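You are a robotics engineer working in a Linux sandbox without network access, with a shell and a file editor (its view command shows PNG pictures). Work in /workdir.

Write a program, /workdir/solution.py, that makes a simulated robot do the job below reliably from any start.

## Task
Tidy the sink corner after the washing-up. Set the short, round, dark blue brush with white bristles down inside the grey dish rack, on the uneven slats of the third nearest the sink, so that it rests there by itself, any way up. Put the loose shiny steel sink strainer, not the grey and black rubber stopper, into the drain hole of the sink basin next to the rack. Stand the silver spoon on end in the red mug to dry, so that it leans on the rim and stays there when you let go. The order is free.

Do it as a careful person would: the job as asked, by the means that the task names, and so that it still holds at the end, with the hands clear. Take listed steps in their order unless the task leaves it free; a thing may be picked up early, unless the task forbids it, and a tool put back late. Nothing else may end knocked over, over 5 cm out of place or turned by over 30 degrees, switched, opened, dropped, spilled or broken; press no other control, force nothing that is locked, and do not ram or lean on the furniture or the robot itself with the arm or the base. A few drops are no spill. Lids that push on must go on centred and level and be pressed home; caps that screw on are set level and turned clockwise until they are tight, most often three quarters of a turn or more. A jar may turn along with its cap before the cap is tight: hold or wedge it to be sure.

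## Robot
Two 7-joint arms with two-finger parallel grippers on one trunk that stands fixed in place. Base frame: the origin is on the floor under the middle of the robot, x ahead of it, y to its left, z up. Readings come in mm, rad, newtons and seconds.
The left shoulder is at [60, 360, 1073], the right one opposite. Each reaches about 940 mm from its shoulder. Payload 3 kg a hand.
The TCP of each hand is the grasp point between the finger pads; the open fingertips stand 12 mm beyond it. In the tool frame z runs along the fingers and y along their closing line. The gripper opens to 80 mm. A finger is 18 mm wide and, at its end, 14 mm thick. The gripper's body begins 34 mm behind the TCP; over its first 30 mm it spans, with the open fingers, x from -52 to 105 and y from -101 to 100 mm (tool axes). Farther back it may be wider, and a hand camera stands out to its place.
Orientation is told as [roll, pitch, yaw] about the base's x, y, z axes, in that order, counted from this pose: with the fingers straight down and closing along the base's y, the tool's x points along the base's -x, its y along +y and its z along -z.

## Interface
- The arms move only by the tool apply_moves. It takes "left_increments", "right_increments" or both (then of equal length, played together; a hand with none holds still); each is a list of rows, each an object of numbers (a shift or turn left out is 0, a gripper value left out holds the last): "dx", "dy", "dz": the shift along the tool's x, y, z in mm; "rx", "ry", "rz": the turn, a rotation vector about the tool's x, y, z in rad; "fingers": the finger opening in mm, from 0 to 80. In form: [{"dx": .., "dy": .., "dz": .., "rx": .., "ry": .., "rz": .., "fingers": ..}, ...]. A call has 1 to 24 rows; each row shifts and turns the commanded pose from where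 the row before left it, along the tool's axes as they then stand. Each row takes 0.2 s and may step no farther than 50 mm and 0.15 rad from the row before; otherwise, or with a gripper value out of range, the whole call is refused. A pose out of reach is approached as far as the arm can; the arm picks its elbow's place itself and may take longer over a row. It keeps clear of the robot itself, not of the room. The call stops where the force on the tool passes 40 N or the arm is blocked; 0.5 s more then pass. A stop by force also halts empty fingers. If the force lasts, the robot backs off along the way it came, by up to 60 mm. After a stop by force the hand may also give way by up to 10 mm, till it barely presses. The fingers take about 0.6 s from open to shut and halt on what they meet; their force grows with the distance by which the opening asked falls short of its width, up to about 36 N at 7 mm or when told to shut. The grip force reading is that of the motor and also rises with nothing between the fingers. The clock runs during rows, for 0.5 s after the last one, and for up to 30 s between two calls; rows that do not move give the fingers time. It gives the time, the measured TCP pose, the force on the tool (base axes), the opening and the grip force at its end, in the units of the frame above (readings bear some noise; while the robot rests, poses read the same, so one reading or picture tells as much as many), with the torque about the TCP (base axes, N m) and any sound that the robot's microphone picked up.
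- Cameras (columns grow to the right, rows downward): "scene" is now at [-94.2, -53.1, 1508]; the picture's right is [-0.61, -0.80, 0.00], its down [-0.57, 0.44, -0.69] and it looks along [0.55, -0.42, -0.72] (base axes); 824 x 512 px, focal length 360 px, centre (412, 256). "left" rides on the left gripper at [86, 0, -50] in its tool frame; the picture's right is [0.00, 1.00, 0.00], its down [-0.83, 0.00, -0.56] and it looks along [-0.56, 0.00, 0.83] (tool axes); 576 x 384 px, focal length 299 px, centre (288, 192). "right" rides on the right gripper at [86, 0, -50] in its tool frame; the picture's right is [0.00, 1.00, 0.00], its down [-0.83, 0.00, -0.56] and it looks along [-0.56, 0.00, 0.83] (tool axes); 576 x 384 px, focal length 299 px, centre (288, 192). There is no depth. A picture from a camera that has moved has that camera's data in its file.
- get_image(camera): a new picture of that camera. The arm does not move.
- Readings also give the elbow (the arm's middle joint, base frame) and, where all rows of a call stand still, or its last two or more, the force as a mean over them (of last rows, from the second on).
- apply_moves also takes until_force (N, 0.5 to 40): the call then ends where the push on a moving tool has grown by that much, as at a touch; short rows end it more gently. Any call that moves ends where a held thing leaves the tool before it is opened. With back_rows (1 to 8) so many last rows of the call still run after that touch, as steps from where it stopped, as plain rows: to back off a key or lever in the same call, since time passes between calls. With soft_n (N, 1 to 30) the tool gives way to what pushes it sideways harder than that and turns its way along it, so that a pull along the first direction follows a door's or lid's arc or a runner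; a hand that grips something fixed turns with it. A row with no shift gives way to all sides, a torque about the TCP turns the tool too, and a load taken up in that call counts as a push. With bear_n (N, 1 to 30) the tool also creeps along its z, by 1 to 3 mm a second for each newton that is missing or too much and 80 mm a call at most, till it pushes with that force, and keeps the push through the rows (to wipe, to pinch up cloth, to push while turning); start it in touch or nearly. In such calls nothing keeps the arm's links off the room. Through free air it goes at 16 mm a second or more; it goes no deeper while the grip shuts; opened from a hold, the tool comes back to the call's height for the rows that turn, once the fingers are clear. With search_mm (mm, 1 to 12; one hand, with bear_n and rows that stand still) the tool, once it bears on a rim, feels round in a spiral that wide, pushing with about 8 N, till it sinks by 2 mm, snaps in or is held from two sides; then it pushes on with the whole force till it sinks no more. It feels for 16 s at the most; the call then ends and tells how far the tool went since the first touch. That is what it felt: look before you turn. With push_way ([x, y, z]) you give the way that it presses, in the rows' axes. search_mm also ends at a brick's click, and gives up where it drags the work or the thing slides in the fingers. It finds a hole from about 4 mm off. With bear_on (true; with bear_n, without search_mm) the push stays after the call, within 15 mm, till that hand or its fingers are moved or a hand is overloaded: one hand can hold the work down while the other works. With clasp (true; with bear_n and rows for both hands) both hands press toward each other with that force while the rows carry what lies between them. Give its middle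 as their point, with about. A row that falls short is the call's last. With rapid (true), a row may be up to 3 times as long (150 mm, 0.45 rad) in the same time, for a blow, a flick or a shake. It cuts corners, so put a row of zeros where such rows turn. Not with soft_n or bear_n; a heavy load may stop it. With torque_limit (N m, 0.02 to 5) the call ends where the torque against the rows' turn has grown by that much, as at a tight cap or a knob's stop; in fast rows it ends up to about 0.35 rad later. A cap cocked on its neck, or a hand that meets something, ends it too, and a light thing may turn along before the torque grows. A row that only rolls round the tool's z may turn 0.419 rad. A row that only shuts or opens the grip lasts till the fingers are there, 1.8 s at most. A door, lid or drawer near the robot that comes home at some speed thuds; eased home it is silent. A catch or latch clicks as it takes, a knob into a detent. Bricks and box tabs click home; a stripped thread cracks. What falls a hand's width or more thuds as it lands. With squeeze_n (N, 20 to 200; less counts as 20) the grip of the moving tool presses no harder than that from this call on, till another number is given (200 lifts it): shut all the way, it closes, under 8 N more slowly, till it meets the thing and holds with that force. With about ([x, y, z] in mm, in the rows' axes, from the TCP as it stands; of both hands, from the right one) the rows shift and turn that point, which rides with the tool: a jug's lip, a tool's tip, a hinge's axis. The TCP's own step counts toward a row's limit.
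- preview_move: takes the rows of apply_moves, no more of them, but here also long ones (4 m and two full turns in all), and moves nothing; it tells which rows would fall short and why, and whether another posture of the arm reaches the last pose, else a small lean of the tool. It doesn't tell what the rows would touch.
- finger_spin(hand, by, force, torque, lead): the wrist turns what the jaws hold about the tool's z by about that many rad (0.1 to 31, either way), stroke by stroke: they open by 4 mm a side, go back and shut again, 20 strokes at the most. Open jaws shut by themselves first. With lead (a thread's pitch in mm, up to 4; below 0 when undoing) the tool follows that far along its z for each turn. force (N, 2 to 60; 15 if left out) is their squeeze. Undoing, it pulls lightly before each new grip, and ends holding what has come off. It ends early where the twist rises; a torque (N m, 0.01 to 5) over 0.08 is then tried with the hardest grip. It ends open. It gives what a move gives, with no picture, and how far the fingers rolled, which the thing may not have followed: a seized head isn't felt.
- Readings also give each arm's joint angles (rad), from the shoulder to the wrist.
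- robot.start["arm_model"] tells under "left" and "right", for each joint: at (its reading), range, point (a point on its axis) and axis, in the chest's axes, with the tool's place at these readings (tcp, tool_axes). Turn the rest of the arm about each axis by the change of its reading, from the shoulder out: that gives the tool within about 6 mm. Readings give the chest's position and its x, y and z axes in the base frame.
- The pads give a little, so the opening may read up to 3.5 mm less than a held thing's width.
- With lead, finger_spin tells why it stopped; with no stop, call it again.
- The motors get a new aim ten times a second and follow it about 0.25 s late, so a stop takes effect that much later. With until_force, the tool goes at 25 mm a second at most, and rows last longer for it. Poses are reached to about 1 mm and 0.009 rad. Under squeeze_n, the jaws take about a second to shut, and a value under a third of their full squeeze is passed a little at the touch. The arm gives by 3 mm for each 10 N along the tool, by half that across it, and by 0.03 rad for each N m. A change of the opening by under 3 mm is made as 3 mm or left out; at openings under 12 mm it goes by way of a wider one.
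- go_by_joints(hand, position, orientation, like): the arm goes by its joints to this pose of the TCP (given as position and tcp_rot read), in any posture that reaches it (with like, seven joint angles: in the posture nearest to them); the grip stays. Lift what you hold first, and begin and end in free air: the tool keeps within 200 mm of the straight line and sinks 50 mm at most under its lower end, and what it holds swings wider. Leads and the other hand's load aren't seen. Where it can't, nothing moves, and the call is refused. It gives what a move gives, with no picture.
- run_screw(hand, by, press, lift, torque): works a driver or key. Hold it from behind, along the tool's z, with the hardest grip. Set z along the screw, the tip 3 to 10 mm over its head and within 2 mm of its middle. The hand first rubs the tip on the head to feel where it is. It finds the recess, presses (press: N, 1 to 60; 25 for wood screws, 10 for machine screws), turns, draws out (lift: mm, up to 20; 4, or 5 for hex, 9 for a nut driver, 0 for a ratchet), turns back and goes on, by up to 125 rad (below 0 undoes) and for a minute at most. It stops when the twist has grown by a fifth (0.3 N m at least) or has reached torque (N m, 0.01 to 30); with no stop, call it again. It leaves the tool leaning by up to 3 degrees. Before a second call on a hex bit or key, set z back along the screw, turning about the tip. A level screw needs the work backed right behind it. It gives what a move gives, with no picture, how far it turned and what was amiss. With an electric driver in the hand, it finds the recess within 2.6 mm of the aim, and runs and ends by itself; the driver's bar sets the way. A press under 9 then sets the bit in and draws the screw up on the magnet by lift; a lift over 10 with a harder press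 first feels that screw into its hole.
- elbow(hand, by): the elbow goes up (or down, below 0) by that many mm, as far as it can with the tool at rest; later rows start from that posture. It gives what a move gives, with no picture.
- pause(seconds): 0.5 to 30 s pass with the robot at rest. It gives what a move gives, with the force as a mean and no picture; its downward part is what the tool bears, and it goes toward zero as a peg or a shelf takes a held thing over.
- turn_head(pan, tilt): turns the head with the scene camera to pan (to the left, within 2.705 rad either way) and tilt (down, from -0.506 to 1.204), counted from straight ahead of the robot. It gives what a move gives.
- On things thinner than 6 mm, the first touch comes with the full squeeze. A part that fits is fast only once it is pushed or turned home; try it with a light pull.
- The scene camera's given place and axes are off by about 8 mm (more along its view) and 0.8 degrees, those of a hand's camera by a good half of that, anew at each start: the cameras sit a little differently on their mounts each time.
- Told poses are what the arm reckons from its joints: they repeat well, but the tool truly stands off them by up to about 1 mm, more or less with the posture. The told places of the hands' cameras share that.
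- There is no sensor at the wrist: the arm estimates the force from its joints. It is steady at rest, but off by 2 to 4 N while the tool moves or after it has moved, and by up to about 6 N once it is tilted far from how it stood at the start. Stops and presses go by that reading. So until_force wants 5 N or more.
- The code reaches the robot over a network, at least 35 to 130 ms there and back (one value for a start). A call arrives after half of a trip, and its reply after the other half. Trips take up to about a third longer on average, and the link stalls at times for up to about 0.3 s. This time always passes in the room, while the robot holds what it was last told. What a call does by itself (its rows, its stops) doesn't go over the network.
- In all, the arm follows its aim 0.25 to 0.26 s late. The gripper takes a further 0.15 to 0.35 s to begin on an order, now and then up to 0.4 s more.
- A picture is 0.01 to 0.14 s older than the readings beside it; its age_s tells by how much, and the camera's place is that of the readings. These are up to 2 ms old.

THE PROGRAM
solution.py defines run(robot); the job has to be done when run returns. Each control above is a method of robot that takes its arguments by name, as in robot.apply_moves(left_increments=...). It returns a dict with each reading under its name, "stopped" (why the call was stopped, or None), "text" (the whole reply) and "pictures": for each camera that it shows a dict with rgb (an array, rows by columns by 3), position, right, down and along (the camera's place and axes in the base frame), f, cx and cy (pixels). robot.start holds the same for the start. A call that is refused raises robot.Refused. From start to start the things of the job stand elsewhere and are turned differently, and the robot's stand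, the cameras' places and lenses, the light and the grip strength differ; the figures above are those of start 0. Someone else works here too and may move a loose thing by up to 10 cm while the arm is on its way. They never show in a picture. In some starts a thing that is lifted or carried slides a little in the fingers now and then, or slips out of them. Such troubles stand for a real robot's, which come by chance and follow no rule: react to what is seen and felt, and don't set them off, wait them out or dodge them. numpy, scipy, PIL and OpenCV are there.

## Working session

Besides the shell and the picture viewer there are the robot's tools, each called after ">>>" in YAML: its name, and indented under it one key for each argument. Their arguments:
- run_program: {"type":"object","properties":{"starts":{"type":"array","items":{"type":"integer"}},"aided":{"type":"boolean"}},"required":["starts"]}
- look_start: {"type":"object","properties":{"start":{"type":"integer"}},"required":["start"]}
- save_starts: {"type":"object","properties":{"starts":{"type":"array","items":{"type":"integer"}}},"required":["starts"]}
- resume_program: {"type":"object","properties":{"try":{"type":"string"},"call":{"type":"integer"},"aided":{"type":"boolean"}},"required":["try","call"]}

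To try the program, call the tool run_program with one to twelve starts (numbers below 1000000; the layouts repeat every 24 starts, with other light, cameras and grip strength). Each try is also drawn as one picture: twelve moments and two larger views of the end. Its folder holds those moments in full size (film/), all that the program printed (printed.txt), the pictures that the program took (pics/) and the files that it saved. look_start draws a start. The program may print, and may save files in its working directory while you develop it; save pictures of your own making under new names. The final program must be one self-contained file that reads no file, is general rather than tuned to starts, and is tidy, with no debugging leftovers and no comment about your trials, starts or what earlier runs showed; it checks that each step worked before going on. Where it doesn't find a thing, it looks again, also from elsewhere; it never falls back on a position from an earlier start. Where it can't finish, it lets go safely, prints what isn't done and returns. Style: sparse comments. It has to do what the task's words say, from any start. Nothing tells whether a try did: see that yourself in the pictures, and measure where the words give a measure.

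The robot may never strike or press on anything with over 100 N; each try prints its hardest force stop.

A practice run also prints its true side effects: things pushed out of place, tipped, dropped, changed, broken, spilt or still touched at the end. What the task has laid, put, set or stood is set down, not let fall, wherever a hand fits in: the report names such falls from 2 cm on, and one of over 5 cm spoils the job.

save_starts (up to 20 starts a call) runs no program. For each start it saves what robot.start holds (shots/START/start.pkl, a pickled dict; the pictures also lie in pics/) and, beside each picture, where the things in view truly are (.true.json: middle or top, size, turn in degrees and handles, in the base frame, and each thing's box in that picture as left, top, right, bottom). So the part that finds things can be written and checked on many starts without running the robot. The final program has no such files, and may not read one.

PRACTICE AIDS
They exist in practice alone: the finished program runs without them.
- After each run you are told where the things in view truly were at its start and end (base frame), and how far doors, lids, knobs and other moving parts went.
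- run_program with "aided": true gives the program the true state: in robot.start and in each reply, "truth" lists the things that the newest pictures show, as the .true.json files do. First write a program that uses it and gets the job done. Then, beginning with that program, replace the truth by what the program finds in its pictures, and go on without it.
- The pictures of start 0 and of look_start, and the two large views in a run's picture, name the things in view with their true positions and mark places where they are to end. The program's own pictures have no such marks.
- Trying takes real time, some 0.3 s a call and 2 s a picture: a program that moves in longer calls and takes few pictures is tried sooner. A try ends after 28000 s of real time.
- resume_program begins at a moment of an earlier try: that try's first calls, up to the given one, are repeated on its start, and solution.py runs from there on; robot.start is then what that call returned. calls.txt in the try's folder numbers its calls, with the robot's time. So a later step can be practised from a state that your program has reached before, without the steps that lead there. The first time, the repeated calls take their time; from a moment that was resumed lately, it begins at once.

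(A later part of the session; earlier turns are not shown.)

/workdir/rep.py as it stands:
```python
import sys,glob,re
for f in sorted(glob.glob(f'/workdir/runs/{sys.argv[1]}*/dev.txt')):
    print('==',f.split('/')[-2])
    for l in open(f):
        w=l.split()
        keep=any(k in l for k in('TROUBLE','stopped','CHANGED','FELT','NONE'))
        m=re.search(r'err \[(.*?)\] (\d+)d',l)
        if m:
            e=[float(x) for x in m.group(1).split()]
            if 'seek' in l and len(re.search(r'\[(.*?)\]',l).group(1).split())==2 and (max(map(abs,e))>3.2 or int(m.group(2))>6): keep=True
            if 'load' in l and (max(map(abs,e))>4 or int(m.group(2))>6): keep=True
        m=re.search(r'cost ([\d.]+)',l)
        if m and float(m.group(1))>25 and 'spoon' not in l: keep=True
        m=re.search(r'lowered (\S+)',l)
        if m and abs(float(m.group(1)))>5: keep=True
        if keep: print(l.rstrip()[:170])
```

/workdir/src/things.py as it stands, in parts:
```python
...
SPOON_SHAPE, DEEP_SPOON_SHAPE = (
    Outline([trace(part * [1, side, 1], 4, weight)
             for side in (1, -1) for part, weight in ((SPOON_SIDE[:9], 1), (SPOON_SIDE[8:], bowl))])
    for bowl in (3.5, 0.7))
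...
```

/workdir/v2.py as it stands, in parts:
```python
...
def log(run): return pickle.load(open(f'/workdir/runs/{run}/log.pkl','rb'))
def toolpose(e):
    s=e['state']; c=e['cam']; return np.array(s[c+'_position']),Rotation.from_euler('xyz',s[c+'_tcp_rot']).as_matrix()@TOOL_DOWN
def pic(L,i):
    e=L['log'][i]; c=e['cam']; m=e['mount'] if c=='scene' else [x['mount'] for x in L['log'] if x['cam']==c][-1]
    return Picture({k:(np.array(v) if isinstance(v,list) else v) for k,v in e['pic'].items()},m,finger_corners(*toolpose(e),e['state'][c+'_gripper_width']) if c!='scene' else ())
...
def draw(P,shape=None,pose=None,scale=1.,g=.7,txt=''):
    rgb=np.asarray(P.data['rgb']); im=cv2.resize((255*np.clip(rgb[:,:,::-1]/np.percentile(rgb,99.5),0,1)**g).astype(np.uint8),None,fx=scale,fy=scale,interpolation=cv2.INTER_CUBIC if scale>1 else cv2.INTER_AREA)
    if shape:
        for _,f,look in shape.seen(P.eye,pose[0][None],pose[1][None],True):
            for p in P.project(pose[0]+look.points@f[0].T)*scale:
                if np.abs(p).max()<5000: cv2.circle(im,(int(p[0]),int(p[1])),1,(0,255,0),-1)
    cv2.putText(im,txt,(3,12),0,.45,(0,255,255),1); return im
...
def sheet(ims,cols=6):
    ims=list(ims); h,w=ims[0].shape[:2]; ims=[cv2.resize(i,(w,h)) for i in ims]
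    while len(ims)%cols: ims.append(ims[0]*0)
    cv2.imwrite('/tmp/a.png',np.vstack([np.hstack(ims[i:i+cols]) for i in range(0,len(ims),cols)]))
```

>>> run_program:
  starts: [52,62,49,53,54,56,57,58]
  aided: true

```text
start 52: the program ran to its end; ended at 296 s after 194 calls; force stops 0; side effects: none; picture: runs/019_start52/film.png
truly, at the start (base frame, mm): palm brush middle [917.0, -252.0, 958.0], turned -6.0 degrees; dish rack top [769.0, 64.0, 941.0], turned -90.0 degrees; basket strainer middle [921.0, -345.0, 951.0], turned -89.0 degrees; basket drain hole top [659.0, -299.0, 728.0], turned -90.0 degrees; spoon middle [484.0, 241.0, 919.0], turned 117.0 degrees; red mug top [406.0, 24.0, 917.0], turned -68.0 degrees; pull-down spray head middle [736.0, -319.0, 1147.0], slid to -0.0 (shut 0.0, open 75.0); mug middle [413.0, 7.0, 957.0], turned -68.0 degrees; tap spout middle [841.0, -421.0, 1252.0], turned to -45.1 degrees (shut -45.0, open 48.0); dish rack middle [789.0, 164.0, 979.0], turned -90.0 degrees
truly, at the end (base frame, mm): palm brush middle [739.0, 60.0, 971.0], turned 13.0 degrees; basket strainer middle [659.0, -300.0, 735.0], turned -25.0 degrees; basket drain hole top [659.0, -299.0, 728.0], turned -90.0 degrees; spoon middle [393.0, 1.0, 992.0], turned 61.0 degrees; tea towel middle [581.0, 475.0, 913.0], its own corners [[455.0, 565.0, 911.0], [453.0, 559.0, 913.0], [463.0, 560.0, 914.0], [464.0, 563.0, 916.0]], 26% lying open
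truly, parts that move: pull-down spray head slides from 0 (shut) to 75 (open) mm: -0 at the start, -0 to -0 on the way, -0 at the end; tap spout turns from -45 (shut) to 48 (open) degrees: -45.1 at the start, -45.1 to -45.1 on the way, -45.1 at the end; brush soap button slides from 0 (shut) to 6 (open) mm: -0 at the start, -0 to -0 on the way, -0 at the end; tap lever turns from 0 (shut) to 42 (open) degrees: -0 at the start, -0 to -0 on the way, -0 at the end; tap heat knob turns from 0 (shut) to 90 (open) degrees: -0 at the start, -0 to -0 on the way, -0 at the end; spray button slides from 0 (shut) to 2 (open) mm: -0 at the start, -0 to -0 on the way, -0 at the end; left sink cupboard door turns from 0 (shut) to 108 (open) degrees: 0 at the start, 0 to 0 on the way, 0 at the end; pan cupboard door turns from 0 (shut) to 108 (open) degrees: 0 at the start, 0 to 0 on the way, 0 at the end
Done.

start 62: the program ran to its end; ended at 303 s after 196 calls; force stops 0; side effects: none; picture: runs/019_start62/film.png
truly, at the start (base frame, mm): palm brush middle [917.0, -351.0, 958.0], turned -6.0 degrees; dish rack top [769.0, -36.0, 941.0], turned -90.0 degrees; basket strainer middle [921.0, -445.0, 951.0], turned -89.0 degrees; basket drain hole top [659.0, -399.0, 728.0], turned -90.0 degrees; spoon middle [418.0, 243.0, 919.0], turned -93.0 degrees; pull-down spray head middle [736.0, -419.0, 1147.0], slid to -0.0 (shut 0.0, open 75.0); mug middle [436.0, -52.0, 957.0], turned -87.0 degrees; dish rack middle [789.0, 65.0, 979.0], turned -90.0 degrees; tap spout middle [841.0, -521.0, 1252.0], turned to -45.1 degrees (shut -45.0, open 48.0); tea towel middle [581.0, 375.0, 913.0], its own corners [[455.0, 465.0, 911.0], [453.0, 459.0, 913.0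], [463.0, 460.0, 914.0], [464.0, 463.0, 916.0]], 26% lying open
truly, at the end (base frame, mm): palm brush middle [746.0, -30.0, 970.0], turned -3.0 degrees; basket strainer middle [659.0, -399.0, 735.0], turned 41.0 degrees; basket drain hole top [659.0, -399.0, 728.0], turned -90.0 degrees; spoon middle [452.0, -54.0, 993.0], turned 131.0 degrees
truly, parts that move: pull-down spray head slides from 0 (shut) to 75 (open) mm: -0 at the start, -0 to -0 on the way, -0 at the end; tap spout turns from -45 (shut) to 48 (open) degrees: -45.1 at the start, -45.1 to -45.1 on the way, -45.1 at the end; brush soap button slides from 0 (shut) to 6 (open) mm: -0 at the start, -0 to -0 on the way, -0 at the end; tap lever turns from 0 (shut) to 42 (open) degrees: -0 at the start, -0 to -0 on the way, -0 at the end; tap heat knob turns from 0 (shut) to 90 (open) degrees: -0 at the start, -0 to -0 on the way, -0 at the end; left sink cupboard door turns from 0 (shut) to 108 (open) degrees: 0 at the start, 0 to 0 on the way, 0 at the end; pan cupboard door turns from 0 (shut) to 108 (open) degrees: 0 at the start, 0 to 0 on the way, 0 at the end
Done.

start 49: the program ran to its end; ended at 289 s after 199 calls; force stops 0; side effects: none; picture: runs/019_start49/film.png
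truly, at the start (base frame, mm): palm brush middle [767.0, -452.0, 958.0], turned -6.0 degrees; dish rack top [619.0, -136.0, 941.0], turned -90.0 degrees; basket strainer middle [771.0, -545.0, 951.0], turned -89.0 degrees; basket drain hole top [508.0, -499.0, 728.0], turned -90.0 degrees; spoon middle [293.0, 5.0, 919.0], turned 10.0 degrees; mug middle [340.0, -142.0, 957.0], turned 114.0 degrees; dish rack middle [639.0, -36.0, 979.0], turned -90.0 degrees; pull-down spray head middle [586.0, -519.0, 1147.0], slid to -0.0 (shut 0.0, open 75.0); rack cutlery cup middle [812.0, -158.0, 969.0], turned -90.0 degrees; tap spout middle [691.0, -621.0, 1252.0], turned to -45.1 degrees (shut -45.0, open 48.0); disposer stopper middle [742.0, -326.0, 930.0], turned -90.0 degrees; tea towel middle [431.0, 275.0, 913.0], its own corners [[305.0, 365.0, 911.0], [303.0, 359.0, 913.0], [313.0, 360.0, 914.0], [314.0, 363.0, 916.0]], 26% lying open
truly, at the end (base frame, mm): palm brush middle [605.0, -137.0, 971.0], turned 0.0 degrees; dish rack top [619.0, -136.0, 941.0], turned -90.0 degrees; basket strainer middle [511.0, -499.0, 735.0], turned -49.0 degrees; basket drain hole top [508.0, -499.0, 728.0], turned -90.0 degrees; spoon middle [343.0, -132.0, 993.0], turned -80.0 degrees; pull-down spray head middle [586.0, -519.0, 1147.0], slid to -0.0 (shut 0.0, open 75.0); tap spout middle [691.0, -621.0, 1252.0], turned to -45.1 degrees (shut -45.0, open 48.0)
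truly, parts that move: pull-down spray head slides from 0 (shut) to 75 (open) mm: -0 at the start, -0 to -0 on the way, -0 at the end; tap spout turns from -45 (shut) to 48 (open) degrees: -45.1 at the start, -45.1 to -45.1 on the way, -45.1 at the end; brush soap button slides from 0 (shut) to 6 (open) mm: -0 at the start, -0 to -0 on the way, -0 at the end; tap lever turns from 0 (shut) to 42 (open) degrees: -0 at the start, -0 to -0 on the way, -0 at the end; tap heat knob turns from 0 (shut) to 90 (open) degrees: -0 at the start, -0 to -0 on the way, -0 at the end; spray button slides from 0 (shut) to 2 (open) mm: -0 at the start, -0 to -0 on the way, -0 at the end; left sink cupboard door turns from 0 (shut) to 108 (open) degrees: 0 at the start, 0 to 0 on the way, 0 at the end; pan cupboard door turns from 0 (shut) to 108 (open) degrees: 0 at the start, 0 to 0 on the way, 0 at the end
spoon: stopped in row 2 (right hand): the held thing left the tool; the commanded pose is now the measured one
spoon: the spoon has slipped out of the fingers
Done.

start 53: the program ran to its end; ended at 292 s after 201 calls; force stops 0; side effects: none; picture: runs/019_start53/film.png
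truly, at the start (base frame, mm): palm brush middle [867.0, -301.0, 958.0], turned -6.0 degrees; dish rack top [719.0, 14.0, 941.0], turned -90.0 degrees; basket strainer middle [871.0, -395.0, 951.0], turned -89.0 degrees; basket drain hole top [609.0, -349.0, 728.0], turned -90.0 degrees; spoon middle [400.0, 268.0, 919.0], turned -168.0 degrees; pull-down spray head middle [686.0, -369.0, 1147.0], slid to -0.0 (shut 0.0, open 75.0); dish rack middle [739.0, 115.0, 979.0], turned -90.0 degrees; mug middle [386.0, 45.0, 957.0], turned 66.0 degrees; rack cutlery cup middle [912.0, -8.0, 969.0], turned -90.0 degrees; brush soap button middle [872.0, -254.0, 957.0], slid to -0.0 (shut 0.0, open 6.0); disposer stopper middle [842.0, -176.0, 930.0], turned -90.0 degrees; tea towel middle [531.0, 425.0, 913.0], its own corners [[405.0, 515.0, 911.0], [403.0, 509.0, 913.0], [413.0, 510.0, 914.0], [414.0, 513.0, 916.0]], 26% lying open
truly, at the end (base frame, mm): palm brush middle [709.0, 13.0, 971.0], turned 2.0 degrees; dish rack top [719.0, 14.0, 941.0], turned -90.0 degrees; basket strainer middle [608.0, -348.0, 735.0], turned -13.0 degrees; basket drain hole top [609.0, -349.0, 728.0], turned -90.0 degrees; spoon middle [403.0, 17.0, 992.0], turned 153.0 degrees; tea towel middle [531.0, 425.0, 913.0], its own corners [[405.0, 515.0, 911.0], [403.0, 509.0, 913.0], [413.0, 510.0, 914.0], [414.0, 513.0, 916.0]], 26% lying open
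truly, parts that move: pull-down spray head slides from 0 (shut) to 75 (open) mm: -0 at the start, -0 to -0 on the way, -0 at the end; brush soap button slides from 0 (shut) to 6 (open) mm: -0 at the start, -0 to -0 on the way, -0 at the end; tap spout turns from -45 (shut) to 48 (open) degrees: -45.1 at the start, -45.1 to -44.7 on the way, -44.7 at the end; tap lever turns from 0 (shut) to 42 (open) degrees: -0 at the start, -0 to -0 on the way, -0 at the end; tap heat knob turns from 0 (shut) to 90 (open) degrees: -0 at the start, -0 to -0 on the way, -0 at the end; left sink cupboard door turns from 0 (shut) to 108 (open) degrees: 0 at the start, 0 to 0 on the way, 0 at the end; pan cupboard door turns from 0 (shut) to 108 (open) degrees: 0 at the start, 0 to 0 on the way, 0 at the end
strainer: stopped (right hand): the arm was blocked (hand on something outside); the commanded pose is now the measured one
strainer: no clear way for the right arm
spoon: the spoon is not where it was
Done.

start 54: the program ran to its end; ended at 285 s after 180 calls; force stops 0; side effects: none; picture: runs/019_start54/film.png
truly, at the start (base frame, mm): palm brush middle [767.0, -451.0, 958.0], turned -6.0 degrees; dish rack top [619.0, -136.0, 941.0], turned -90.0 degrees; basket strainer middle [771.0, -545.0, 951.0], turned -89.0 degrees; basket drain hole top [509.0, -499.0, 728.0], turned -90.0 degrees; spoon middle [273.0, 51.0, 919.0], turned -103.0 degrees; pull-down spray head middle [586.0, -519.0, 1147.0], slid to -0.0 (shut 0.0, open 75.0); mug middle [339.0, -123.0, 957.0], turned -23.0 degrees; dish rack middle [639.0, -35.0, 979.0], turned -90.0 degrees; rack cutlery cup middle [812.0, -158.0, 969.0], turned -90.0 degrees; tap spout middle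 [691.0, -621.0, 1252.0], turned to -45.1 degrees (shut -45.0, open 48.0)
truly, at the end (base frame, mm): palm brush middle [597.0, -138.0, 970.0], turned -3.0 degrees; dish rack top [619.0, -136.0, 941.0], turned -90.0 degrees; basket strainer middle [509.0, -500.0, 735.0], turned 17.0 degrees; basket drain hole top [509.0, -499.0, 728.0], turned -90.0 degrees; spoon middle [342.0, -135.0, 993.0], turned 132.0 degrees; pull-down spray head middle [586.0, -519.0, 1147.0], slid to -0.0 (shut 0.0, open 75.0); tap spout middle [691.0, -621.0, 1252.0], turned to -45.1 degrees (shut -45.0, open 48.0)
truly, parts that move: pull-down spray head slides from 0 (shut) to 75 (open) mm: -0 at the start, -0 to -0 on the way, -0 at the end; tap spout turns from -45 (shut) to 48 (open) degrees: -45.1 at the start, -45.1 to -45.1 on the way, -45.1 at the end; brush soap button slides from 0 (shut) to 6 (open) mm: -0 at the start, -0 to -0 on the way, -0 at the end; tap lever turns from 0 (shut) to 42 (open) degrees: -0 at the start, -0 to -0 on the way, -0 at the end; tap heat knob turns from 0 (shut) to 90 (open) degrees: -0 at the start, -0 to -0 on the way, -0 at the end; spray button slides from 0 (shut) to 2 (open) mm: -0 at the start, -0 to -0 on the way, -0 at the end; left sink cupboard door turns from 0 (shut) to 108 (open) degrees: 0 at the start, 0 to 0 on the way, 0 at the end; pan cupboard door turns from 0 (shut) to 108 (open) degrees: 0 at the start, 0 to 0 on the way, 0 at the end
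strainer: the strainer has slipped out of the fingers
strainer: go_by_joints was refused: it found no way there; nothing moved
Done.

start 56: the program ran to its end; ended at 993 s after 730 calls; force stops 0; side effects: none; picture: runs/019_start56/film.png
truly, at the start (base frame, mm): palm brush middle [767.0, -501.0, 958.0], turned -6.0 degrees; dish rack top [619.0, -186.0, 941.0], turned -90.0 degrees; basket strainer middle [771.0, -595.0, 951.0], turned -89.0 degrees; basket drain hole top [509.0, -549.0, 728.0], turned -90.0 degrees; spoon middle [328.0, -80.0, 919.0], turned 21.0 degrees; pull-down spray head middle [586.0, -569.0, 1147.0], slid to -0.0 (shut 0.0, open 75.0); dish rack middle [639.0, -85.0, 979.0], turned -90.0 degrees; mug middle [310.0, -247.0, 957.0], turned 102.0 degrees; tap spout middle [691.0, -671.0, 1252.0], turned to -45.1 degrees (shut -45.0, open 48.0); rack cutlery cup middle [812.0, -208.0, 969.0], turned -90.0 degrees
truly, at the end (base frame, mm): palm brush middle [587.0, -189.0, 971.0], turned -180.0 degrees; dish rack top [619.0, -186.0, 941.0], turned -90.0 degrees; basket strainer middle [510.0, -549.0, 735.0], turned -47.0 degrees; basket drain hole top [509.0, -549.0, 728.0], turned -90.0 degrees; spoon middle [172.0, -64.0, 56.0], turned -129.0 degrees; pull-down spray head middle [586.0, -569.0, 1147.0], slid to -0.0 (shut 0.0, open 75.0); tap spout middle [691.0, -671.0, 1252.0], turned to -45.1 degrees (shut -45.0, open 48.0); mug middle [310.0, -247.0, 957.0], turned 102.0 degrees
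truly, parts that move: pull-down spray head slides from 0 (shut) to 75 (open) mm: -0 at the start, -0 to -0 on the way, -0 at the end; tap spout turns from -45 (shut) to 48 (open) degrees: -45.1 at the start, -45.1 to -45.1 on the way, -45.1 at the end; brush soap button slides from 0 (shut) to 6 (open) mm: -0 at the start, -0 to -0 on the way, -0 at the end; tap lever turns from 0 (shut) to 42 (open) degrees: -0 at the start, -0 to -0 on the way, -0 at the end; tap heat knob turns from 0 (shut) to 90 (open) degrees: -0 at the start, -0 to -0 on the way, -0 at the end; spray button slides from 0 (shut) to 2 (open) mm: -0 at the start, -0 to -0 on the way, -0 at the end; left sink cupboard door turns from 0 (shut) to 108 (open) degrees: 0 at the start, 0 to 0 on the way, 0 at the end; pan cupboard door turns from 0 (shut) to 108 (open) degrees: 0 at the start, 0 to 0 on the way, 0 at the end
spoon: the spoon has slipped out of the fingers
spoon: stopped (right hand): the held thing left the tool; the commanded pose is now the measured one
spoon: the spoon has slipped out of the fingers
spoon: the spoon was not found
spoon: the spoon was not found
spoon: the spoon was not found
spoon: the spoon was not found
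spoon: the spoon was not found
spoon: the spoon was not found
Not done: the spoon is not in the mug.

start 57: the program ran to its end; ended at 291 s after 207 calls; force stops 0; side effects: none; picture: runs/019_start57/film.png
truly, at the start (base frame, mm): palm brush middle [817.0, -351.0, 958.0], turned -6.0 degrees; dish rack top [669.0, -36.0, 941.0], turned -90.0 degrees; basket strainer middle [821.0, -445.0, 951.0], turned -89.0 degrees; basket drain hole top [559.0, -399.0, 728.0], turned -90.0 degrees; spoon middle [340.0, 171.0, 919.0], turned -6.0 degrees; pull-down spray head middle [636.0, -419.0, 1147.0], slid to -0.0 (shut 0.0, open 75.0); spray button middle [640.0, -435.0, 1134.0], slid to -0.0 (shut 0.0, open 2.0); tap spout middle [741.0, -521.0, 1252.0], turned to -45.1 degrees (shut -45.0, open 48.0); dish rack middle [689.0, 65.0, 979.0], turned -90.0 degrees; mug middle [320.0, -49.0, 957.0], turned -144.0 degrees; rack cutlery cup middle [862.0, -58.0, 969.0], turned -90.0 degrees; tap lever middle [749.0, -671.0, 990.0], turned to -0.0 degrees (shut 0.0, open 42.0); disposer stopper middle [792.0, -226.0, 930.0], turned -90.0 degrees
truly, at the end (base frame, mm): palm brush middle [647.0, -39.0, 971.0], turned 2.0 degrees; dish rack top [669.0, -36.0, 941.0], turned -90.0 degrees; basket strainer middle [558.0, -399.0, 735.0], turned -45.0 degrees; basket drain hole top [559.0, -399.0, 728.0], turned -90.0 degrees; spoon middle [352.0, -11.0, 997.0], turned -121.0 degrees; pull-down spray head middle [636.0, -419.0, 1147.0], slid to -0.0 (shut 0.0, open 75.0); tea towel middle [481.0, 375.0, 913.0], its own corners [[355.0, 465.0, 911.0], [353.0, 459.0, 913.0], [363.0, 460.0, 914.0], [364.0, 463.0, 916.0]], 26% lying open
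truly, parts that move: pull-down spray head slides from 0 (shut) to 75 (open) mm: -0 at the start, -0 to -0 on the way, -0 at the end; spray button slides from 0 (shut) to 2 (open) mm: -0 at the start, -0 to -0 on the way, -0 at the end; tap spout turns from -45 (shut) to 48 (open) degrees: -45.1 at the start, -45.1 to -45.1 on the way, -45.1 at the end; tap lever turns from 0 (shut) to 42 (open) degrees: -0 at the start, -0 to -0 on the way, -0 at the end; brush soap button slides from 0 (shut) to 6 (open) mm: -0 at the start, -0 to -0 on the way, -0 at the end; tap heat knob turns from 0 (shut) to 90 (open) degrees: -0 at the start, -0 to -0 on the way, -0 at the end; left sink cupboard door turns from 0 (shut) to 108 (open) degrees: 0 at the start, 0 to 0 on the way, 0 at the end; pan cupboard door turns from 0 (shut) to 108 (open) degrees: 0 at the start, 0 to 0 on the way, 0 at the end
spoon: the spoon is not where it was
Done.

start 58: the program ran to its end; ended at 263 s after 172 calls; force stops 0; side effects: none; picture: runs/019_start58/film.png
truly, at the start (base frame, mm): palm brush middle [767.0, -502.0, 958.0], turned -6.0 degrees; dish rack top [619.0, -186.0, 941.0], turned -90.0 degrees; basket strainer middle [771.0, -595.0, 951.0], turned -89.0 degrees; basket drain hole top [508.0, -549.0, 728.0], turned -90.0 degrees; spoon middle [298.0, -34.0, 919.0], turned 161.0 degrees; pull-down spray head middle [586.0, -569.0, 1147.0], slid to -0.0 (shut 0.0, open 75.0); dish rack middle [639.0, -86.0, 979.0], turned -90.0 degrees; mug middle [344.0, -225.0, 957.0], turned 65.0 degrees; tap spout middle [691.0, -671.0, 1252.0], turned to -45.1 degrees (shut -45.0, open 48.0); tea towel middle [431.0, 225.0, 913.0], its own corners [[305.0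, 315.0, 911.0], [303.0, 309.0, 913.0], [313.0, 310.0, 914.0], [314.0, 313.0, 916.0]], 26% lying open
truly, at the end (base frame, mm): palm brush middle [615.0, -180.0, 971.0], turned 1.0 degrees; dish rack top [619.0, -186.0, 941.0], turned -90.0 degrees; basket strainer middle [509.0, -548.0, 735.0], turned -36.0 degrees; basket drain hole top [508.0, -549.0, 728.0], turned -90.0 degrees; spoon middle [326.0, -216.0, 992.0], turned -72.0 degrees; red mug top [336.0, -241.0, 917.0], turned 65.0 degrees; pull-down spray head middle [586.0, -569.0, 1147.0], slid to -0.0 (shut 0.0, open 75.0); tap spout middle [691.0, -671.0, 1252.0], turned to -45.1 degrees (shut -45.0, open 48.0); mug middle [344.0, -225.0, 957.0], turned 65.0 degrees
truly, parts that move: pull-down spray head slides from 0 (shut) to 75 (open) mm: -0 at the start, -0 to -0 on the way, -0 at the end; tap spout turns from -45 (shut) to 48 (open) degrees: -45.1 at the start, -45.1 to -45.1 on the way, -45.1 at the end; brush soap button slides from 0 (shut) to 6 (open) mm: -0 at the start, -0 to -0 on the way, -0 at the end; tap lever turns from 0 (shut) to 42 (open) degrees: -0 at the start, -0 to -0 on the way, -0 at the end; tap heat knob turns from 0 (shut) to 90 (open) degrees: -0 at the start, -0 to -0 on the way, -0 at the end; left sink cupboard door turns from 0 (shut) to 108 (open) degrees: 0 at the start, 0 to 0 on the way, 0 at the end; pan cupboard door turns from 0 (shut) to 108 (open) degrees: 0 at the start, 0 to 0 on the way, 0 at the end
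Done.
```

```bash
cd /workdir && python rep.py 019 | cut -c1-150
```

```text
== 019_start49
219 stopped apply_moves stopped in row 2 (right hand): the held thing left the tool; the commanded pose is now the measured one
219 TROUBLE move stopped in row 2 (right hand): the held thing left the tool; the commanded pose is now the measured one w 3.7
222 TROUBLE check_grip the spoon has slipped out of the fingers w 23.9
258   load 48 CHANGED [25.2 -1.3 29.2] w 9.9 err [-0.2  2.2  1.9] 4d
262   load 49 CHANGED [17.6  0.3 38.8] w 9.7 err [-0.1 -0.7 -0.9] 2d
== 019_start52
51 seek strainer [10, 11] [201.  13. 953.] tilt 160.0 0.17 err [-60.   59.2   2.1] 135d 1.0s
127   strainer_grasp r [-76.   35.8   0.3  -0.7] gap 8.1 cost 50.9
160   lowered 5.9 w 14.5
== 019_start53
119 stopped go_by_joints stopped (right hand): the arm was blocked (hand on something outside); the commanded pose is now the measured one
119 TROUBLE route no clear way for the right arm w 14.4
223 TROUBLE confirm the spoon is not where it was w 24.1
240   spoon_grasp r NONE
240   spoon_grasp l NONE
== 019_start54
135 stopped apply_moves stopped in row 6 (right hand): the held thing left the tool; the commanded pose is now the measured one
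135 TROUBLE move stopped in row 6 (right hand): the held thing left the tool; the commanded pose is now the measured one w 0.0
137 TROUBLE check_grip the strainer has slipped out of the fingers w 23.9
178 TROUBLE call go_by_joints was refused: it found no way there; nothing moved w 14.7
184   load 27 CHANGED [18.2  1.  15.7] w 14.7 err [-1.3 -1.2  0.5] 12d
189   load 28  [18.2  1.  15.7] w 14.7 err [-1.3 -0.9 -0.3] 12d
191   load 29  [18.2  1.  15.7] w 14.7 err [-1.7 -0.6 -0.4] 15d
195   lowered -9.5 w 14.7
== 019_start56
238 stopped apply_moves stopped in row 5 (right hand): the held thing left the tool; the commanded pose is now the measured one
238 TROUBLE move stopped in row 5 (right hand): the held thing left the tool; the commanded pose is now the measured one w 0.0
241 TROUBLE check_grip the spoon has slipped out of the fingers w 23.9
286 stopped go_by_joints stopped (right hand): the held thing left the tool; the commanded pose is now the measured one
288 TROUBLE check_grip the spoon has slipped out of the fingers w 23.9
293 seek spoon [51, 52] [-257.  308.  917.] tilt 179.0 0.21 err [  81.4 -174.3  861.4] 123d 0.5s
301 seek spoon [53, 54] [-69. 387. 919.] tilt 10.0 0.13 err [269.2 -95.3 863.1] 62d 0.6s
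304 seek spoon [55, 56] [  4. 211. 923.] tilt 12.0 0.2 err [ 342.  -272.2  867.4] 125d 0.9s
309 seek spoon [57, 58] [113. 326. 948.] tilt 172.0 0.18 err [ 450.8 -156.7  892.3] 57d 0.5s
314 seek spoon [59, 60] [-93. 168. 766.] tilt 10.0 0.12 err [ 245.4 -314.7  709.8] 48d 0.5s
318 seek spoon [61, 62] [ 23. 546. 950.] tilt 14.0 0.26 err [361.   63.3 894.1] 27d 1.0s
323 seek spoon [63, 64] [-93. 636. 918.] tilt 174.0 0.13 err [245.  153.  861.8] 129d 0.4s
328 seek spoon [65, 66] [ 22. 560. 948.] tilt 166.0 0.15 err [359.7  77.  892. ] 135d 0.4s
334 seek spoon [67, 68] [ 20. 230. 922.] tilt 173.0 0.14 err [ 357.8 -252.8  865.8] 44d 0.9s
340 seek spoon [69, 70] [-199.  127.  922.] tilt 165.0 0.22 err [ 139.  -356.1  865.7] 140d 0.8s
346 seek spoon [71, 72] [-226.  139.  921.] tilt 168.0 0.21 err [ 112.  -343.8  865.5] 143d 0.6s
351 seek spoon [73, 74] [-224.   37.  921.] tilt 174.0 0.16 err [ 114.1 -446.1  865.1] 46d 0.6s
358 seek spoon [75, 76] [178. 591. 949.] tilt 167.0 0.22 err [515.9 107.9 892.5] 126d 1.0s
364 seek spoon [77, 78] [ 59. 705. 919.] tilt 170.0 0.19 err [397.1 222.  862.6] 68d 0.4s
370 seek spoon [79, 80] [187. 472. 949.] tilt 161.0 0.17 err [525.4 -10.5 893.2] 43d 0.4s
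384 seek spoon [81, 82] [-48. 143. 765.] tilt 173.0 0.11 err [ 290.1 -339.9  709.4] 66d 1.1s
395 seek spoon [83, 84] [ 341. -163.  918.] tilt 167.0 0.23 err [ 678.7 -646.3  861.7] 118d 1.0s
412 seek spoon [85, 86] [334. -51. 918.] tilt 9.0 0.16 err [ 672.1 -533.4  862.1] 23d 0.3s
429 seek spoon [87, 88] [331. -78. 919.] tilt 8.0 0.17 err [ 669.  -560.4  862.8] 24d 0.5s
438 seek spoon [89, 90] [-68. 521. 919.] tilt 7.0 0.15 err [270.2  37.7 862.7] 62d 0.6s
445 seek spoon [91, 92] [-222.  353.  918.] tilt 5.0 0.16 err [ 115.7 -130.2  862.2] 78d 0.7s
449 seek spoon [93, 94] [-277.  193.  919.] tilt 1.0 0.21 err [  61.4 -290.6  862.9] 58d 1.1s
455 seek spoon [95, 96] [-261.  287.  918.] tilt 177.0 0.22 err [  77.5 -195.6  861.6] 109d 0.5s
459 seek spoon [97, 98] [-228.  118.  922.] tilt 4.0 0.17 err [ 109.7 -365.9  866.3] 44d 0.5s
466 seek spoon [99, 100] [-85. 776. 918.] tilt 171.0 0.2 err [252.8 292.  861.9] 46d 1.1s
487 seek spoon [104, 105] [ 21. 711. 918.] tilt 177.0 0.18 err [359.2 227.6 862.2] 143d 0.6s
492 seek spoon [106, 107] [-181.  684.  919.] tilt 18.0 0.16 err [156.9 200.9 863. ] 147d 0.6s
497 seek spoon [108, 109] [199. 574. 949.] tilt 20.0 0.23 err [537.4  91.5 893.4] 39d 0.8s
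502 seek spoon [110, 111] [179. 617. 948.] tilt 158.0 0.19 err [517.2 133.9 892.5] 58d 0.4s
509 seek spoon [112, 113] [186. 480. 949.] tilt 9.0 0.16 err [524.1  -3.3 893. ] 57d 0.4s
519 seek spoon [114, 115] [-227.   42.  923.] tilt 3.0 0.17 err [ 111.6 -442.2  866.8] 45d 0.8s
526 seek spoon [116, 117] [235. 590. 948.] tilt 167.0 0.25 err [573.3 105.9 892.5] 35d 0.8s
531 seek spoon [118, 119] [313. 516. 918.] tilt 168.0 0.19 err [651.6  32.7 862.1] 46d 0.4s
537 seek spoon [120, 121] [180. 474. 949.] tilt 168.0 0.19 err [518.4 -10.1 893.4] 43d 0.4s
547 seek spoon [122, 123] [144. 162. 766.] tilt 3.0 0.12 err [ 482.6 -321.9  710. ] 150d 1.0s
556 seek spoon [124, 125] [ 336. -170.  917.] tilt 175.0 0.17 err [ 674.1 -653.5  861.4] 124d 0.9s
564 seek spoon [126, 127] [-65. 376. 919.] tilt 7.0 0.14 err [ 272.8 -107.6  863.2] 61d 0.5s
568 seek spoon [128, 129] [-280.  322.  919.] tilt 6.0 0.11 err [  58.6 -162.   862.8] 53d 0.6s
571 seek spoon [130, 131] [ 10. 183. 923.] tilt 4.0 0.22 err [ 348.6 -301.2  867.4] 43d 0.9s
576 seek spoon [132, 133] [-40. 194. 921.] tilt 166.0 0.17 err [ 298.3 -289.6  865.2] 60d 0.5s
581 seek spoon [134, 135] [-107.  191.  922.] tilt 174.0 0.16 err [ 230.9 -292.8  865.9] 58d 0.5s
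586 seek spoon [136, 137] [  8. 750. 919.] tilt 166.0 0.24 err [346.2 266.2 862.7] 54d 0.9s
595 seek spoon [138, 139] [ 17. 749. 918.] tilt 176.0 0.17 err [354.9 265.  861.7] 147d 0.5s
601 seek spoon [140, 141] [ 17. 747. 917.] tilt 175.0 0.15 err [355.3 263.4 861.1] 147d 0.6s
605 seek spoon [142, 143] [140. 394. 949.] tilt 178.0 0.19 err [478.6 -90.2 893. ] 42d 0.9s
611 seek spoon [144, 145] [-222.  -99.  921.] tilt 173.0 0.2 err [ 116.2 -582.7  864.9] 140d 0.9s
619 seek spoon [146, 147] [174. 588. 949.] tilt 167.0 0.26 err [512.1 104.1 892.6] 124d 0.9s
624 seek spoon [148, 149] [280. 497. 918.] tilt 162.0 0.17 err [618.   13.  862.4] 51d 0.3s
631 seek spoon [150, 151] [187. 473. 948.] tilt 171.0 0.19 err [525.  -10.4 892.4] 43d 0.3s
642 seek spoon [152, 153] [139. -74. 766.] tilt 3.0 0.14 err [ 477.7 -557.3  709.8] 131d 0.9s
653 seek spoon [154, 155] [ 340. -163.  917.] tilt 177.0 0.16 err [ 678.1 -647.   861.4] 121d 0.8s
660 seek spoon [156, 157] [-69. 307. 918.] tilt 2.0 0.13 err [ 269.5 -176.7  862.5] 166d 0.5s
664 seek spoon [158, 159] [-292.  459.  917.] tilt 147.0 0.18 err [ 46.4 -25.1 861.4] 131d 0.6s
668 seek spoon [160, 161] [ 17. 185. 923.] tilt 6.0 0.24 err [ 355.3 -299.1  867.2] 30d 0.9s
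673 seek spoon [162, 163] [-35. 195. 921.] tilt 166.0 0.18 err [ 303.2 -288.8  865.4] 61d 0.5s
678 seek spoon [164, 165] [ 44. 193. 921.] tilt 170.0 0.17 err [ 381.8 -290.6  864.6] 62d 0.5s
684 seek spoon [166, 167] [-27. 742. 918.] tilt 174.0 0.23 err [311.3 258.1 861.9] 62d 1.0s
692 seek spoon [168, 169] [-122.  706.  918.] tilt 167.0 0.17 err [215.7 222.3 861.9] 124d 0.5s
699 seek spoon [170, 171] [-94. 749. 917.] tilt 174.0 0.17 err [244.1 265.  860.6] 136d 0.5s
702 seek spoon [172, 173] [-39. 469. 949.] tilt 176.0 0.17 err [299.1 -14.7 892.8] 17d 0.9s
709 seek spoon [174, 175] [-136.  308.  919.] tilt 18.0 0.3 err [ 202.5 -175.9  862.9] 14d 0.7s
715 seek spoon [176, 177] [-18. 243. 922.] tilt 163.0 0.17 err [ 320.2 -241.1  866.4] 130d 0.5s
722 seek spoon [178, 179] [-225.  219.  923.] tilt 6.0 0.17 err [ 112.7 -265.   866.9] 139d 0.5s
727 seek spoon [180, 181] [-86. 782. 916.] tilt 171.0 0.19 err [252.1 298.2 860. ] 135d 0.8s
744 seek spoon [182, 183] [158. 167. 765.] tilt 170.0 0.18 err [ 495.9 -316.7  709.1] 171d 0.9s
755 seek spoon [184, 185] [175. 203. 924.] tilt 22.0 0.27 err [ 513.5 -280.4  867.8] 114d 0.8s
761 seek spoon [186, 187] [ 70. 195. 922.] tilt 162.0 0.17 err [ 407.8 -288.9  865.7] 59d 0.4s
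765 seek spoon [188, 189] [267. 110. 938.] tilt 4.0 0.17 err [ 605.  -373.4  882.2] 116d 0.5s
770 seek spoon [190, 191] [-293.  461.  917.] tilt 172.0 0.19 err [ 44.8 -22.9 861.4] 142d 0.5s
774 seek spoon [192, 193] [-67. 306. 919.] tilt 6.0 0.11 err [ 270.9 -177.9  862.9] 162d 0.6s
778 seek spoon [194, 195] [-57. 176. 765.] tilt 168.0 0.2 err [ 281.2 -307.8  709. ] 42d 0.8s
782 seek spoon [196, 197] [  8. 750. 918.] tilt 166.0 0.26 err [346.  265.8 861.7] 56d 0.9s
788 seek spoon [198, 199] [ 46. 841. 918.] tilt 175.0 0.16 err [384.4 357.  862.2] 29d 0.4s
793 seek spoon [200, 201] [-59. 767. 917.] tilt 173.0 0.16 err [278.9 283.3 861.2] 137d 0.5s
797 seek spoon [202, 203] [139. 412. 948.] tilt 10.0 0.23 err [476.9 -72.2 892.5] 45d 0.8s
801 seek spoon [204, 205] [196. 306. 948.] tilt 163.0 0.19 err [ 534.4 -178.1  892.1] 42d 0.4s
806 seek spoon [206, 207] [ 81. 448. 948.] tilt 163.0 0.2 err [418.7 -35.6 891.9] 63d 0.4s
812 seek spoon [208, 209] [-113.  191.  921.] tilt 160.0 0.22 err [ 225.2 -292.3  865.4] 143d 0.7s
818 seek spoon [210, 211] [-146.  177.  765.] tilt 172.0 0.14 err [ 192.  -306.6  708.5] 26d 0.5s
824 seek spoon [212, 213] [ -9.  76. 766.] tilt 12.0 0.17 err [ 329.6 -407.5  709.7] 56d 0.5s
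831 seek spoon [214, 215] [ 17. 748. 918.] tilt 176.0 0.2 err [355.3 264.  861.7] 149d 0.7s
847 seek spoon [216, 217] [140. -74. 766.] tilt 10.0 0.14 err [ 478.3 -558.1  710.2] 128d 0.9s
860 seek spoon [218, 219] [153. 196. 922.] tilt 171.0 0.17 err [ 490.7 -287.6  866.1] 65d 0.7s
866 seek spoon [220, 221] [-281.  323.  918.] tilt 23.0 0.14 err [  57.  -160.9  862.3] 50d 0.5s
872 seek spoon [222, 223] [-209.  354.  918.] tilt 12.0 0.16 err [ 129.  -129.3  862.1] 65d 0.6s
875 seek spoon [224, 225] [-40. 174. 765.] tilt 171.0 0.18 err [ 298.5 -310.   709.3] 120d 0.9s
880 seek spoon [226, 227] [-51. 807. 917.] tilt 175.0 0.21 err [287.2 323.6 861.2] 45d 0.9s
893 seek spoon [228, 229] [ 20. 711. 919.] tilt 178.0 0.18 err [358.  227.4 862.6] 145d 0.5s
900 seek spoon [230, 231] [ 41. 770. 919.] tilt 15.0 0.18 err [379.  285.9 862.9] 133d 0.5s
906 seek spoon [232, 233] [-98. 246. 924.] tilt 4.0 0.21 err [ 240.  -237.9  867.6] 166d 0.8s
920 seek spoon [234, 235] [-59. 166. 766.] tilt 171.0 0.15 err [ 278.9 -318.2  710.2] 121d 0.5s
925 seek spoon [236, 237] [-196.  131.  921.] tilt 178.0 0.15 err [ 142.2 -353.1  865.3] 142d 0.5s
929 seek spoon [238, 239] [-197.  -80.  922.] tilt 168.0 0.27 err [ 141.1 -563.4  866. ] 37d 0.7s
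934 seek spoon [240, 241] [-175.   39.  766.] tilt 168.0 0.18 err [ 163.5 -445.2  709.6] 45d 0.5s
940 seek spoon [242, 243] [-221. -178.  921.] tilt 175.0 0.18 err [ 117.1 -662.   864.5] 141d 0.6s
948 seek spoon [244, 245] [-98. 843. 917.] tilt 175.0 0.19 err [240.1 359.6 861.5] 37d 0.8s
959 seek spoon [246, 247] [-70.  10. 766.] tilt 14.0 0.21 err [ 267.7 -473.6  710.4] 98d 0.9s
972 seek spoon [248, 249] [-43. -57. 765.] tilt 176.0 0.15 err [ 295.6 -540.6  708.8] 162d 0.5s
980 seek spoon [250, 251] [ 42. -52. 764.] tilt 164.0 0.2 err [ 380.2 -536.3  708.4] 124d 0.5s
987 seek spoon [252, 253] [292. 131. 917.] tilt 169.0 0.17 err [ 630.2 -353.2  861.5] 145d 0.9s
== 019_start57
209 TROUBLE confirm the spoon is not where it was w 24.1
218 seek spoon [41, 42] [-175.  531.  917.] tilt 4.0 0.25 err [ 4.1  1.7 -1.7] 3d 0.6s
259   load 53 CHANGED [28.2 -0.6 28.8] w 9.2 err [-0.5  0.7 -2.1] 2d
== 019_start58
== 019_start62
102   strainer_grasp r [-70.3  60.8   0.2  -0.4] gap 9.4 cost 36.0
136   lowered 6.5 w 14.6
147 seek strainer [25, 26] [ -1.  -1. 764.] tilt 33.0 0.21 err [ 4.1  2.1 11.9] 7d 1.0s
174   load 31 CHANGED [ 8.9 -0.6 20.5] w 14.6 err [ 1.  -0.8 -1.3] 0d
186   lowered 20.9 w 14.6
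196   FELT [-0.8  2.2  0. ]
274   load 47 CHANGED [25.4 -0.1 31.2] w 9.2 err [-0.5  0.4 -2.1] 2d
```

```bash
cd /workdir && sed -i 's/^        if keep: print(l.rstrip()\[:170\])/        n+=keep and "seek" in l\n        if keep and ("seek" not in l or n<5): print(l.rstrip().replace("; the commanded pose is now the measured one","")[:150])/; s/^    print(.==.,f.split/    n=0; print("==",f.split/; s/for k in(.TROUBLE.,.stopped.,/for k in("TROUBLE","stopped go",/' rep.py && sed -n '/seek mug \[3/,/seek spoon \[51/p' runs/019_start56/dev.txt | cut -c1-140; grep -A14 "seek strainer \[1[68]" runs/019_start53/dev.txt | cut -c1-140; python - <<'E'
exec(open('/workdir/v2.py').read())
ims=[]
L=log('019_start56')
for i in range(39,51):
    e=L['log'][i]; P=pic(L,i); pose=None
    if e['load'] and e['cam']!='scene': p,R=toolpose(e); pose=(p+R@e['load'][1][0],R@e['load'][1][1])
    t=e['known']['spoon']; print(i,e['tag'],np.array(t['centre'])-L['D'],t['yaw'],t['tilt'])
    ims.append(draw(P,SPOON_SHAPE if pose else None,pose,.65,txt=f'{i} {e["tag"]}'))
sheet(ims,4)
E
```

```text
209 seek mug [36, 37] [-196.  284.  958.] tilt 0.0 0.5 err [0.4 1.4 0.9] 0d 0.5s
215   head 38 [ 3.8 -0.1 -0.7] 0.83
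215   spoon_grasp r [-23.6  10.7  -2. ] gap 7.3 cost 17.1 
215   spoon_set_down r [ -81.6 -175.    20.9] gap 11.6 cost 3.0 
215   spoon_grasp r [-23.4  10.8  -1.7] gap 7.2 cost 9.1 
215   spoon_set_down r [125.2  -1.   21.5] gap 11.9 cost 0.8 
215   spoon_grasp l [-22.9  11.3  -1.8] gap 7.2 cost 17.2 
215   spoon_set_down l [ 141.2 -177.4   20.7] gap 11.5 cost 3.4 
215   spoon_grasp l [-23.1  11.2  -1.9] gap 7.2 cost 9.2 
215   spoon_set_down l [-141.2   -0.8   21.4] gap 11.7 cost 1.7 
227   confirm 39 0.31 0.7
228   confirm 40 0.39 0.5
238 stopped apply_moves stopped in row 5 (right hand): the held thing left the tool; the commanded pose is now the measured one
238 TROUBLE move stopped in row 5 (right hand): the held thing left the tool; the commanded pose is now the measured one w 0.0
241 TROUBLE check_grip the spoon has slipped out of the fingers w 23.9
246 seek spoon [41, 42] [-191.  464.  919.] tilt 8.0 0.26 err [ 1.8  0.6 -0.1] 3d 0.6s
253 seek spoon [43, 44] [-191.  464.  918.] tilt 14.0 0.37 err [ 2.1 -0.  -0.5] 2d 0.6s
257 seek mug [45, 46] [-196.  284.  957.] tilt 0.0 0.51 err [ 0.3  1.2 -0.1] 0d 0.4s
261   head 47 [ 4.1 -0.  -0.2] 0.83
261   spoon_grasp r [-21.    5.1  -3.1] gap 7.0 cost 22.2 
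261   spoon_set_down r [ -79.6 -168.7   19.2] gap 11.1 cost 3.3 
261   spoon_grasp r [-20.8   5.5  -3.4] gap 6.9 cost 14.3 
261   spoon_set_down r [124.1   7.9  19.6] gap 11.0 cost 1.4 
261   spoon_grasp l [-20.7   5.3  -2.9] gap 7.0 cost 22.4 
261   spoon_set_down l [ 144.1 -171.7   17.4] gap 11.2 cost 4.3 
261   spoon_grasp l [-20.5   5.5  -2.8] gap 6.9 cost 14.4 
261   spoon_set_down l [-141.6    9.9   19.5] gap 10.9 cost 2.2 
272   confirm 48 0.44 1.1
274   confirm 49 0.47 0.7
284   load 50  [20.6  0.   8.9] w 8.1 err [ 2.2  1.5 -0.6] 0d
284   spoon_set_down r [130.3   0.   19.4] gap 11.3 cost 1.1 
286 stopped go_by_joints stopped (right hand): the held thing left the tool; the commanded pose is now the measured one
288 TROUBLE check_grip the spoon has slipped out of the fingers w 23.9
293 seek spoon [51, 52] [-257.  308.  917.] tilt 179.0 0.21 err [  81.4 -174.3  861.4] 123d 0.5s
95 seek strainer [18, 19] [263. -46. 951.] tilt 44.0 0.41 err [0.6 0.6 0. ] 1d 1.0s
95   strainer_grasp r [-55.2  69.4   0.1  -0.3] gap 9.9 cost 10.8 
103   confirm 20 0.37 3.5
104   confirm 21 0.38 1.8
111   load 22  [20.6  0.  11.7] w 14.6 err [ 1.  -0.4 -0.6] 1d
111   strainer_set_down r [123.6  23.7  -0.4  -0.2] gap 7.8 cost 1.7 {'seat': np.False_}
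119 stopped go_by_joints stopped (right hand): the arm was blocked (hand on something outside); the commanded pose is now the measured one
119   strainer_set_down r [118.4  23.7  -0.4  -0.1] gap 7.8 cost 0.7 {'seat': np.False_}
119 TROUBLE route no clear way for the right arm w 14.4
119   strainer_set_down r [96.5 23.7  0.1 -0.5] gap 7.8 cost 0.7 {'seat': np.False_}
128   load 23  [20.6  0.  11.7] w 14.4 err [-0.7  0.8 -0.1] 3d
130   load 24  [20.6  0.  11.7] w 14.4 err [-0.1  0.6  0.3] 2d
134   lowered -0.0 w 14.4
147 seek strainer [25, 26] [  1.  -2. 756.] tilt 23.0 0.37 err [0.2 0.2 0.7] 1d 1.0s
147   strainer_grasp r [ -0.  -75.3   0.4  -0.9] gap 10.4 cost 0.7 
39 spoon pick confirm [-182.2  467.8  919. ] 21.0 0
40 spoon pick confirm [-182.2  467.8  919. ] 21.0 0
41 find inspect look_at [-193.2  463.8  919. ] 23.0 14
42 find inspect look_at [-193.2  463.8  919. ] 23.0 14
43 find inspect look_at [-193.2  463.8  919. ] 23.0 14
44 find inspect look_at [-193.2  463.8  919. ] 23.0 14
45 find inspect look_at [-193.2  463.8  919. ] 23.0 14
46 find inspect look_at [-193.2  463.8  919. ] 23.0 14
47 spoon aim_head_at_mug glance [-193.2  463.8  919. ] 23.0 14
48 spoon pick confirm [-193.2  463.8  919. ] 23.0 14
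49 spoon pick confirm [-193.2  463.8  919. ] 23.0 14
50 spoon pick check_load [-194.2  461.8 1029. ] 22.0 13
```

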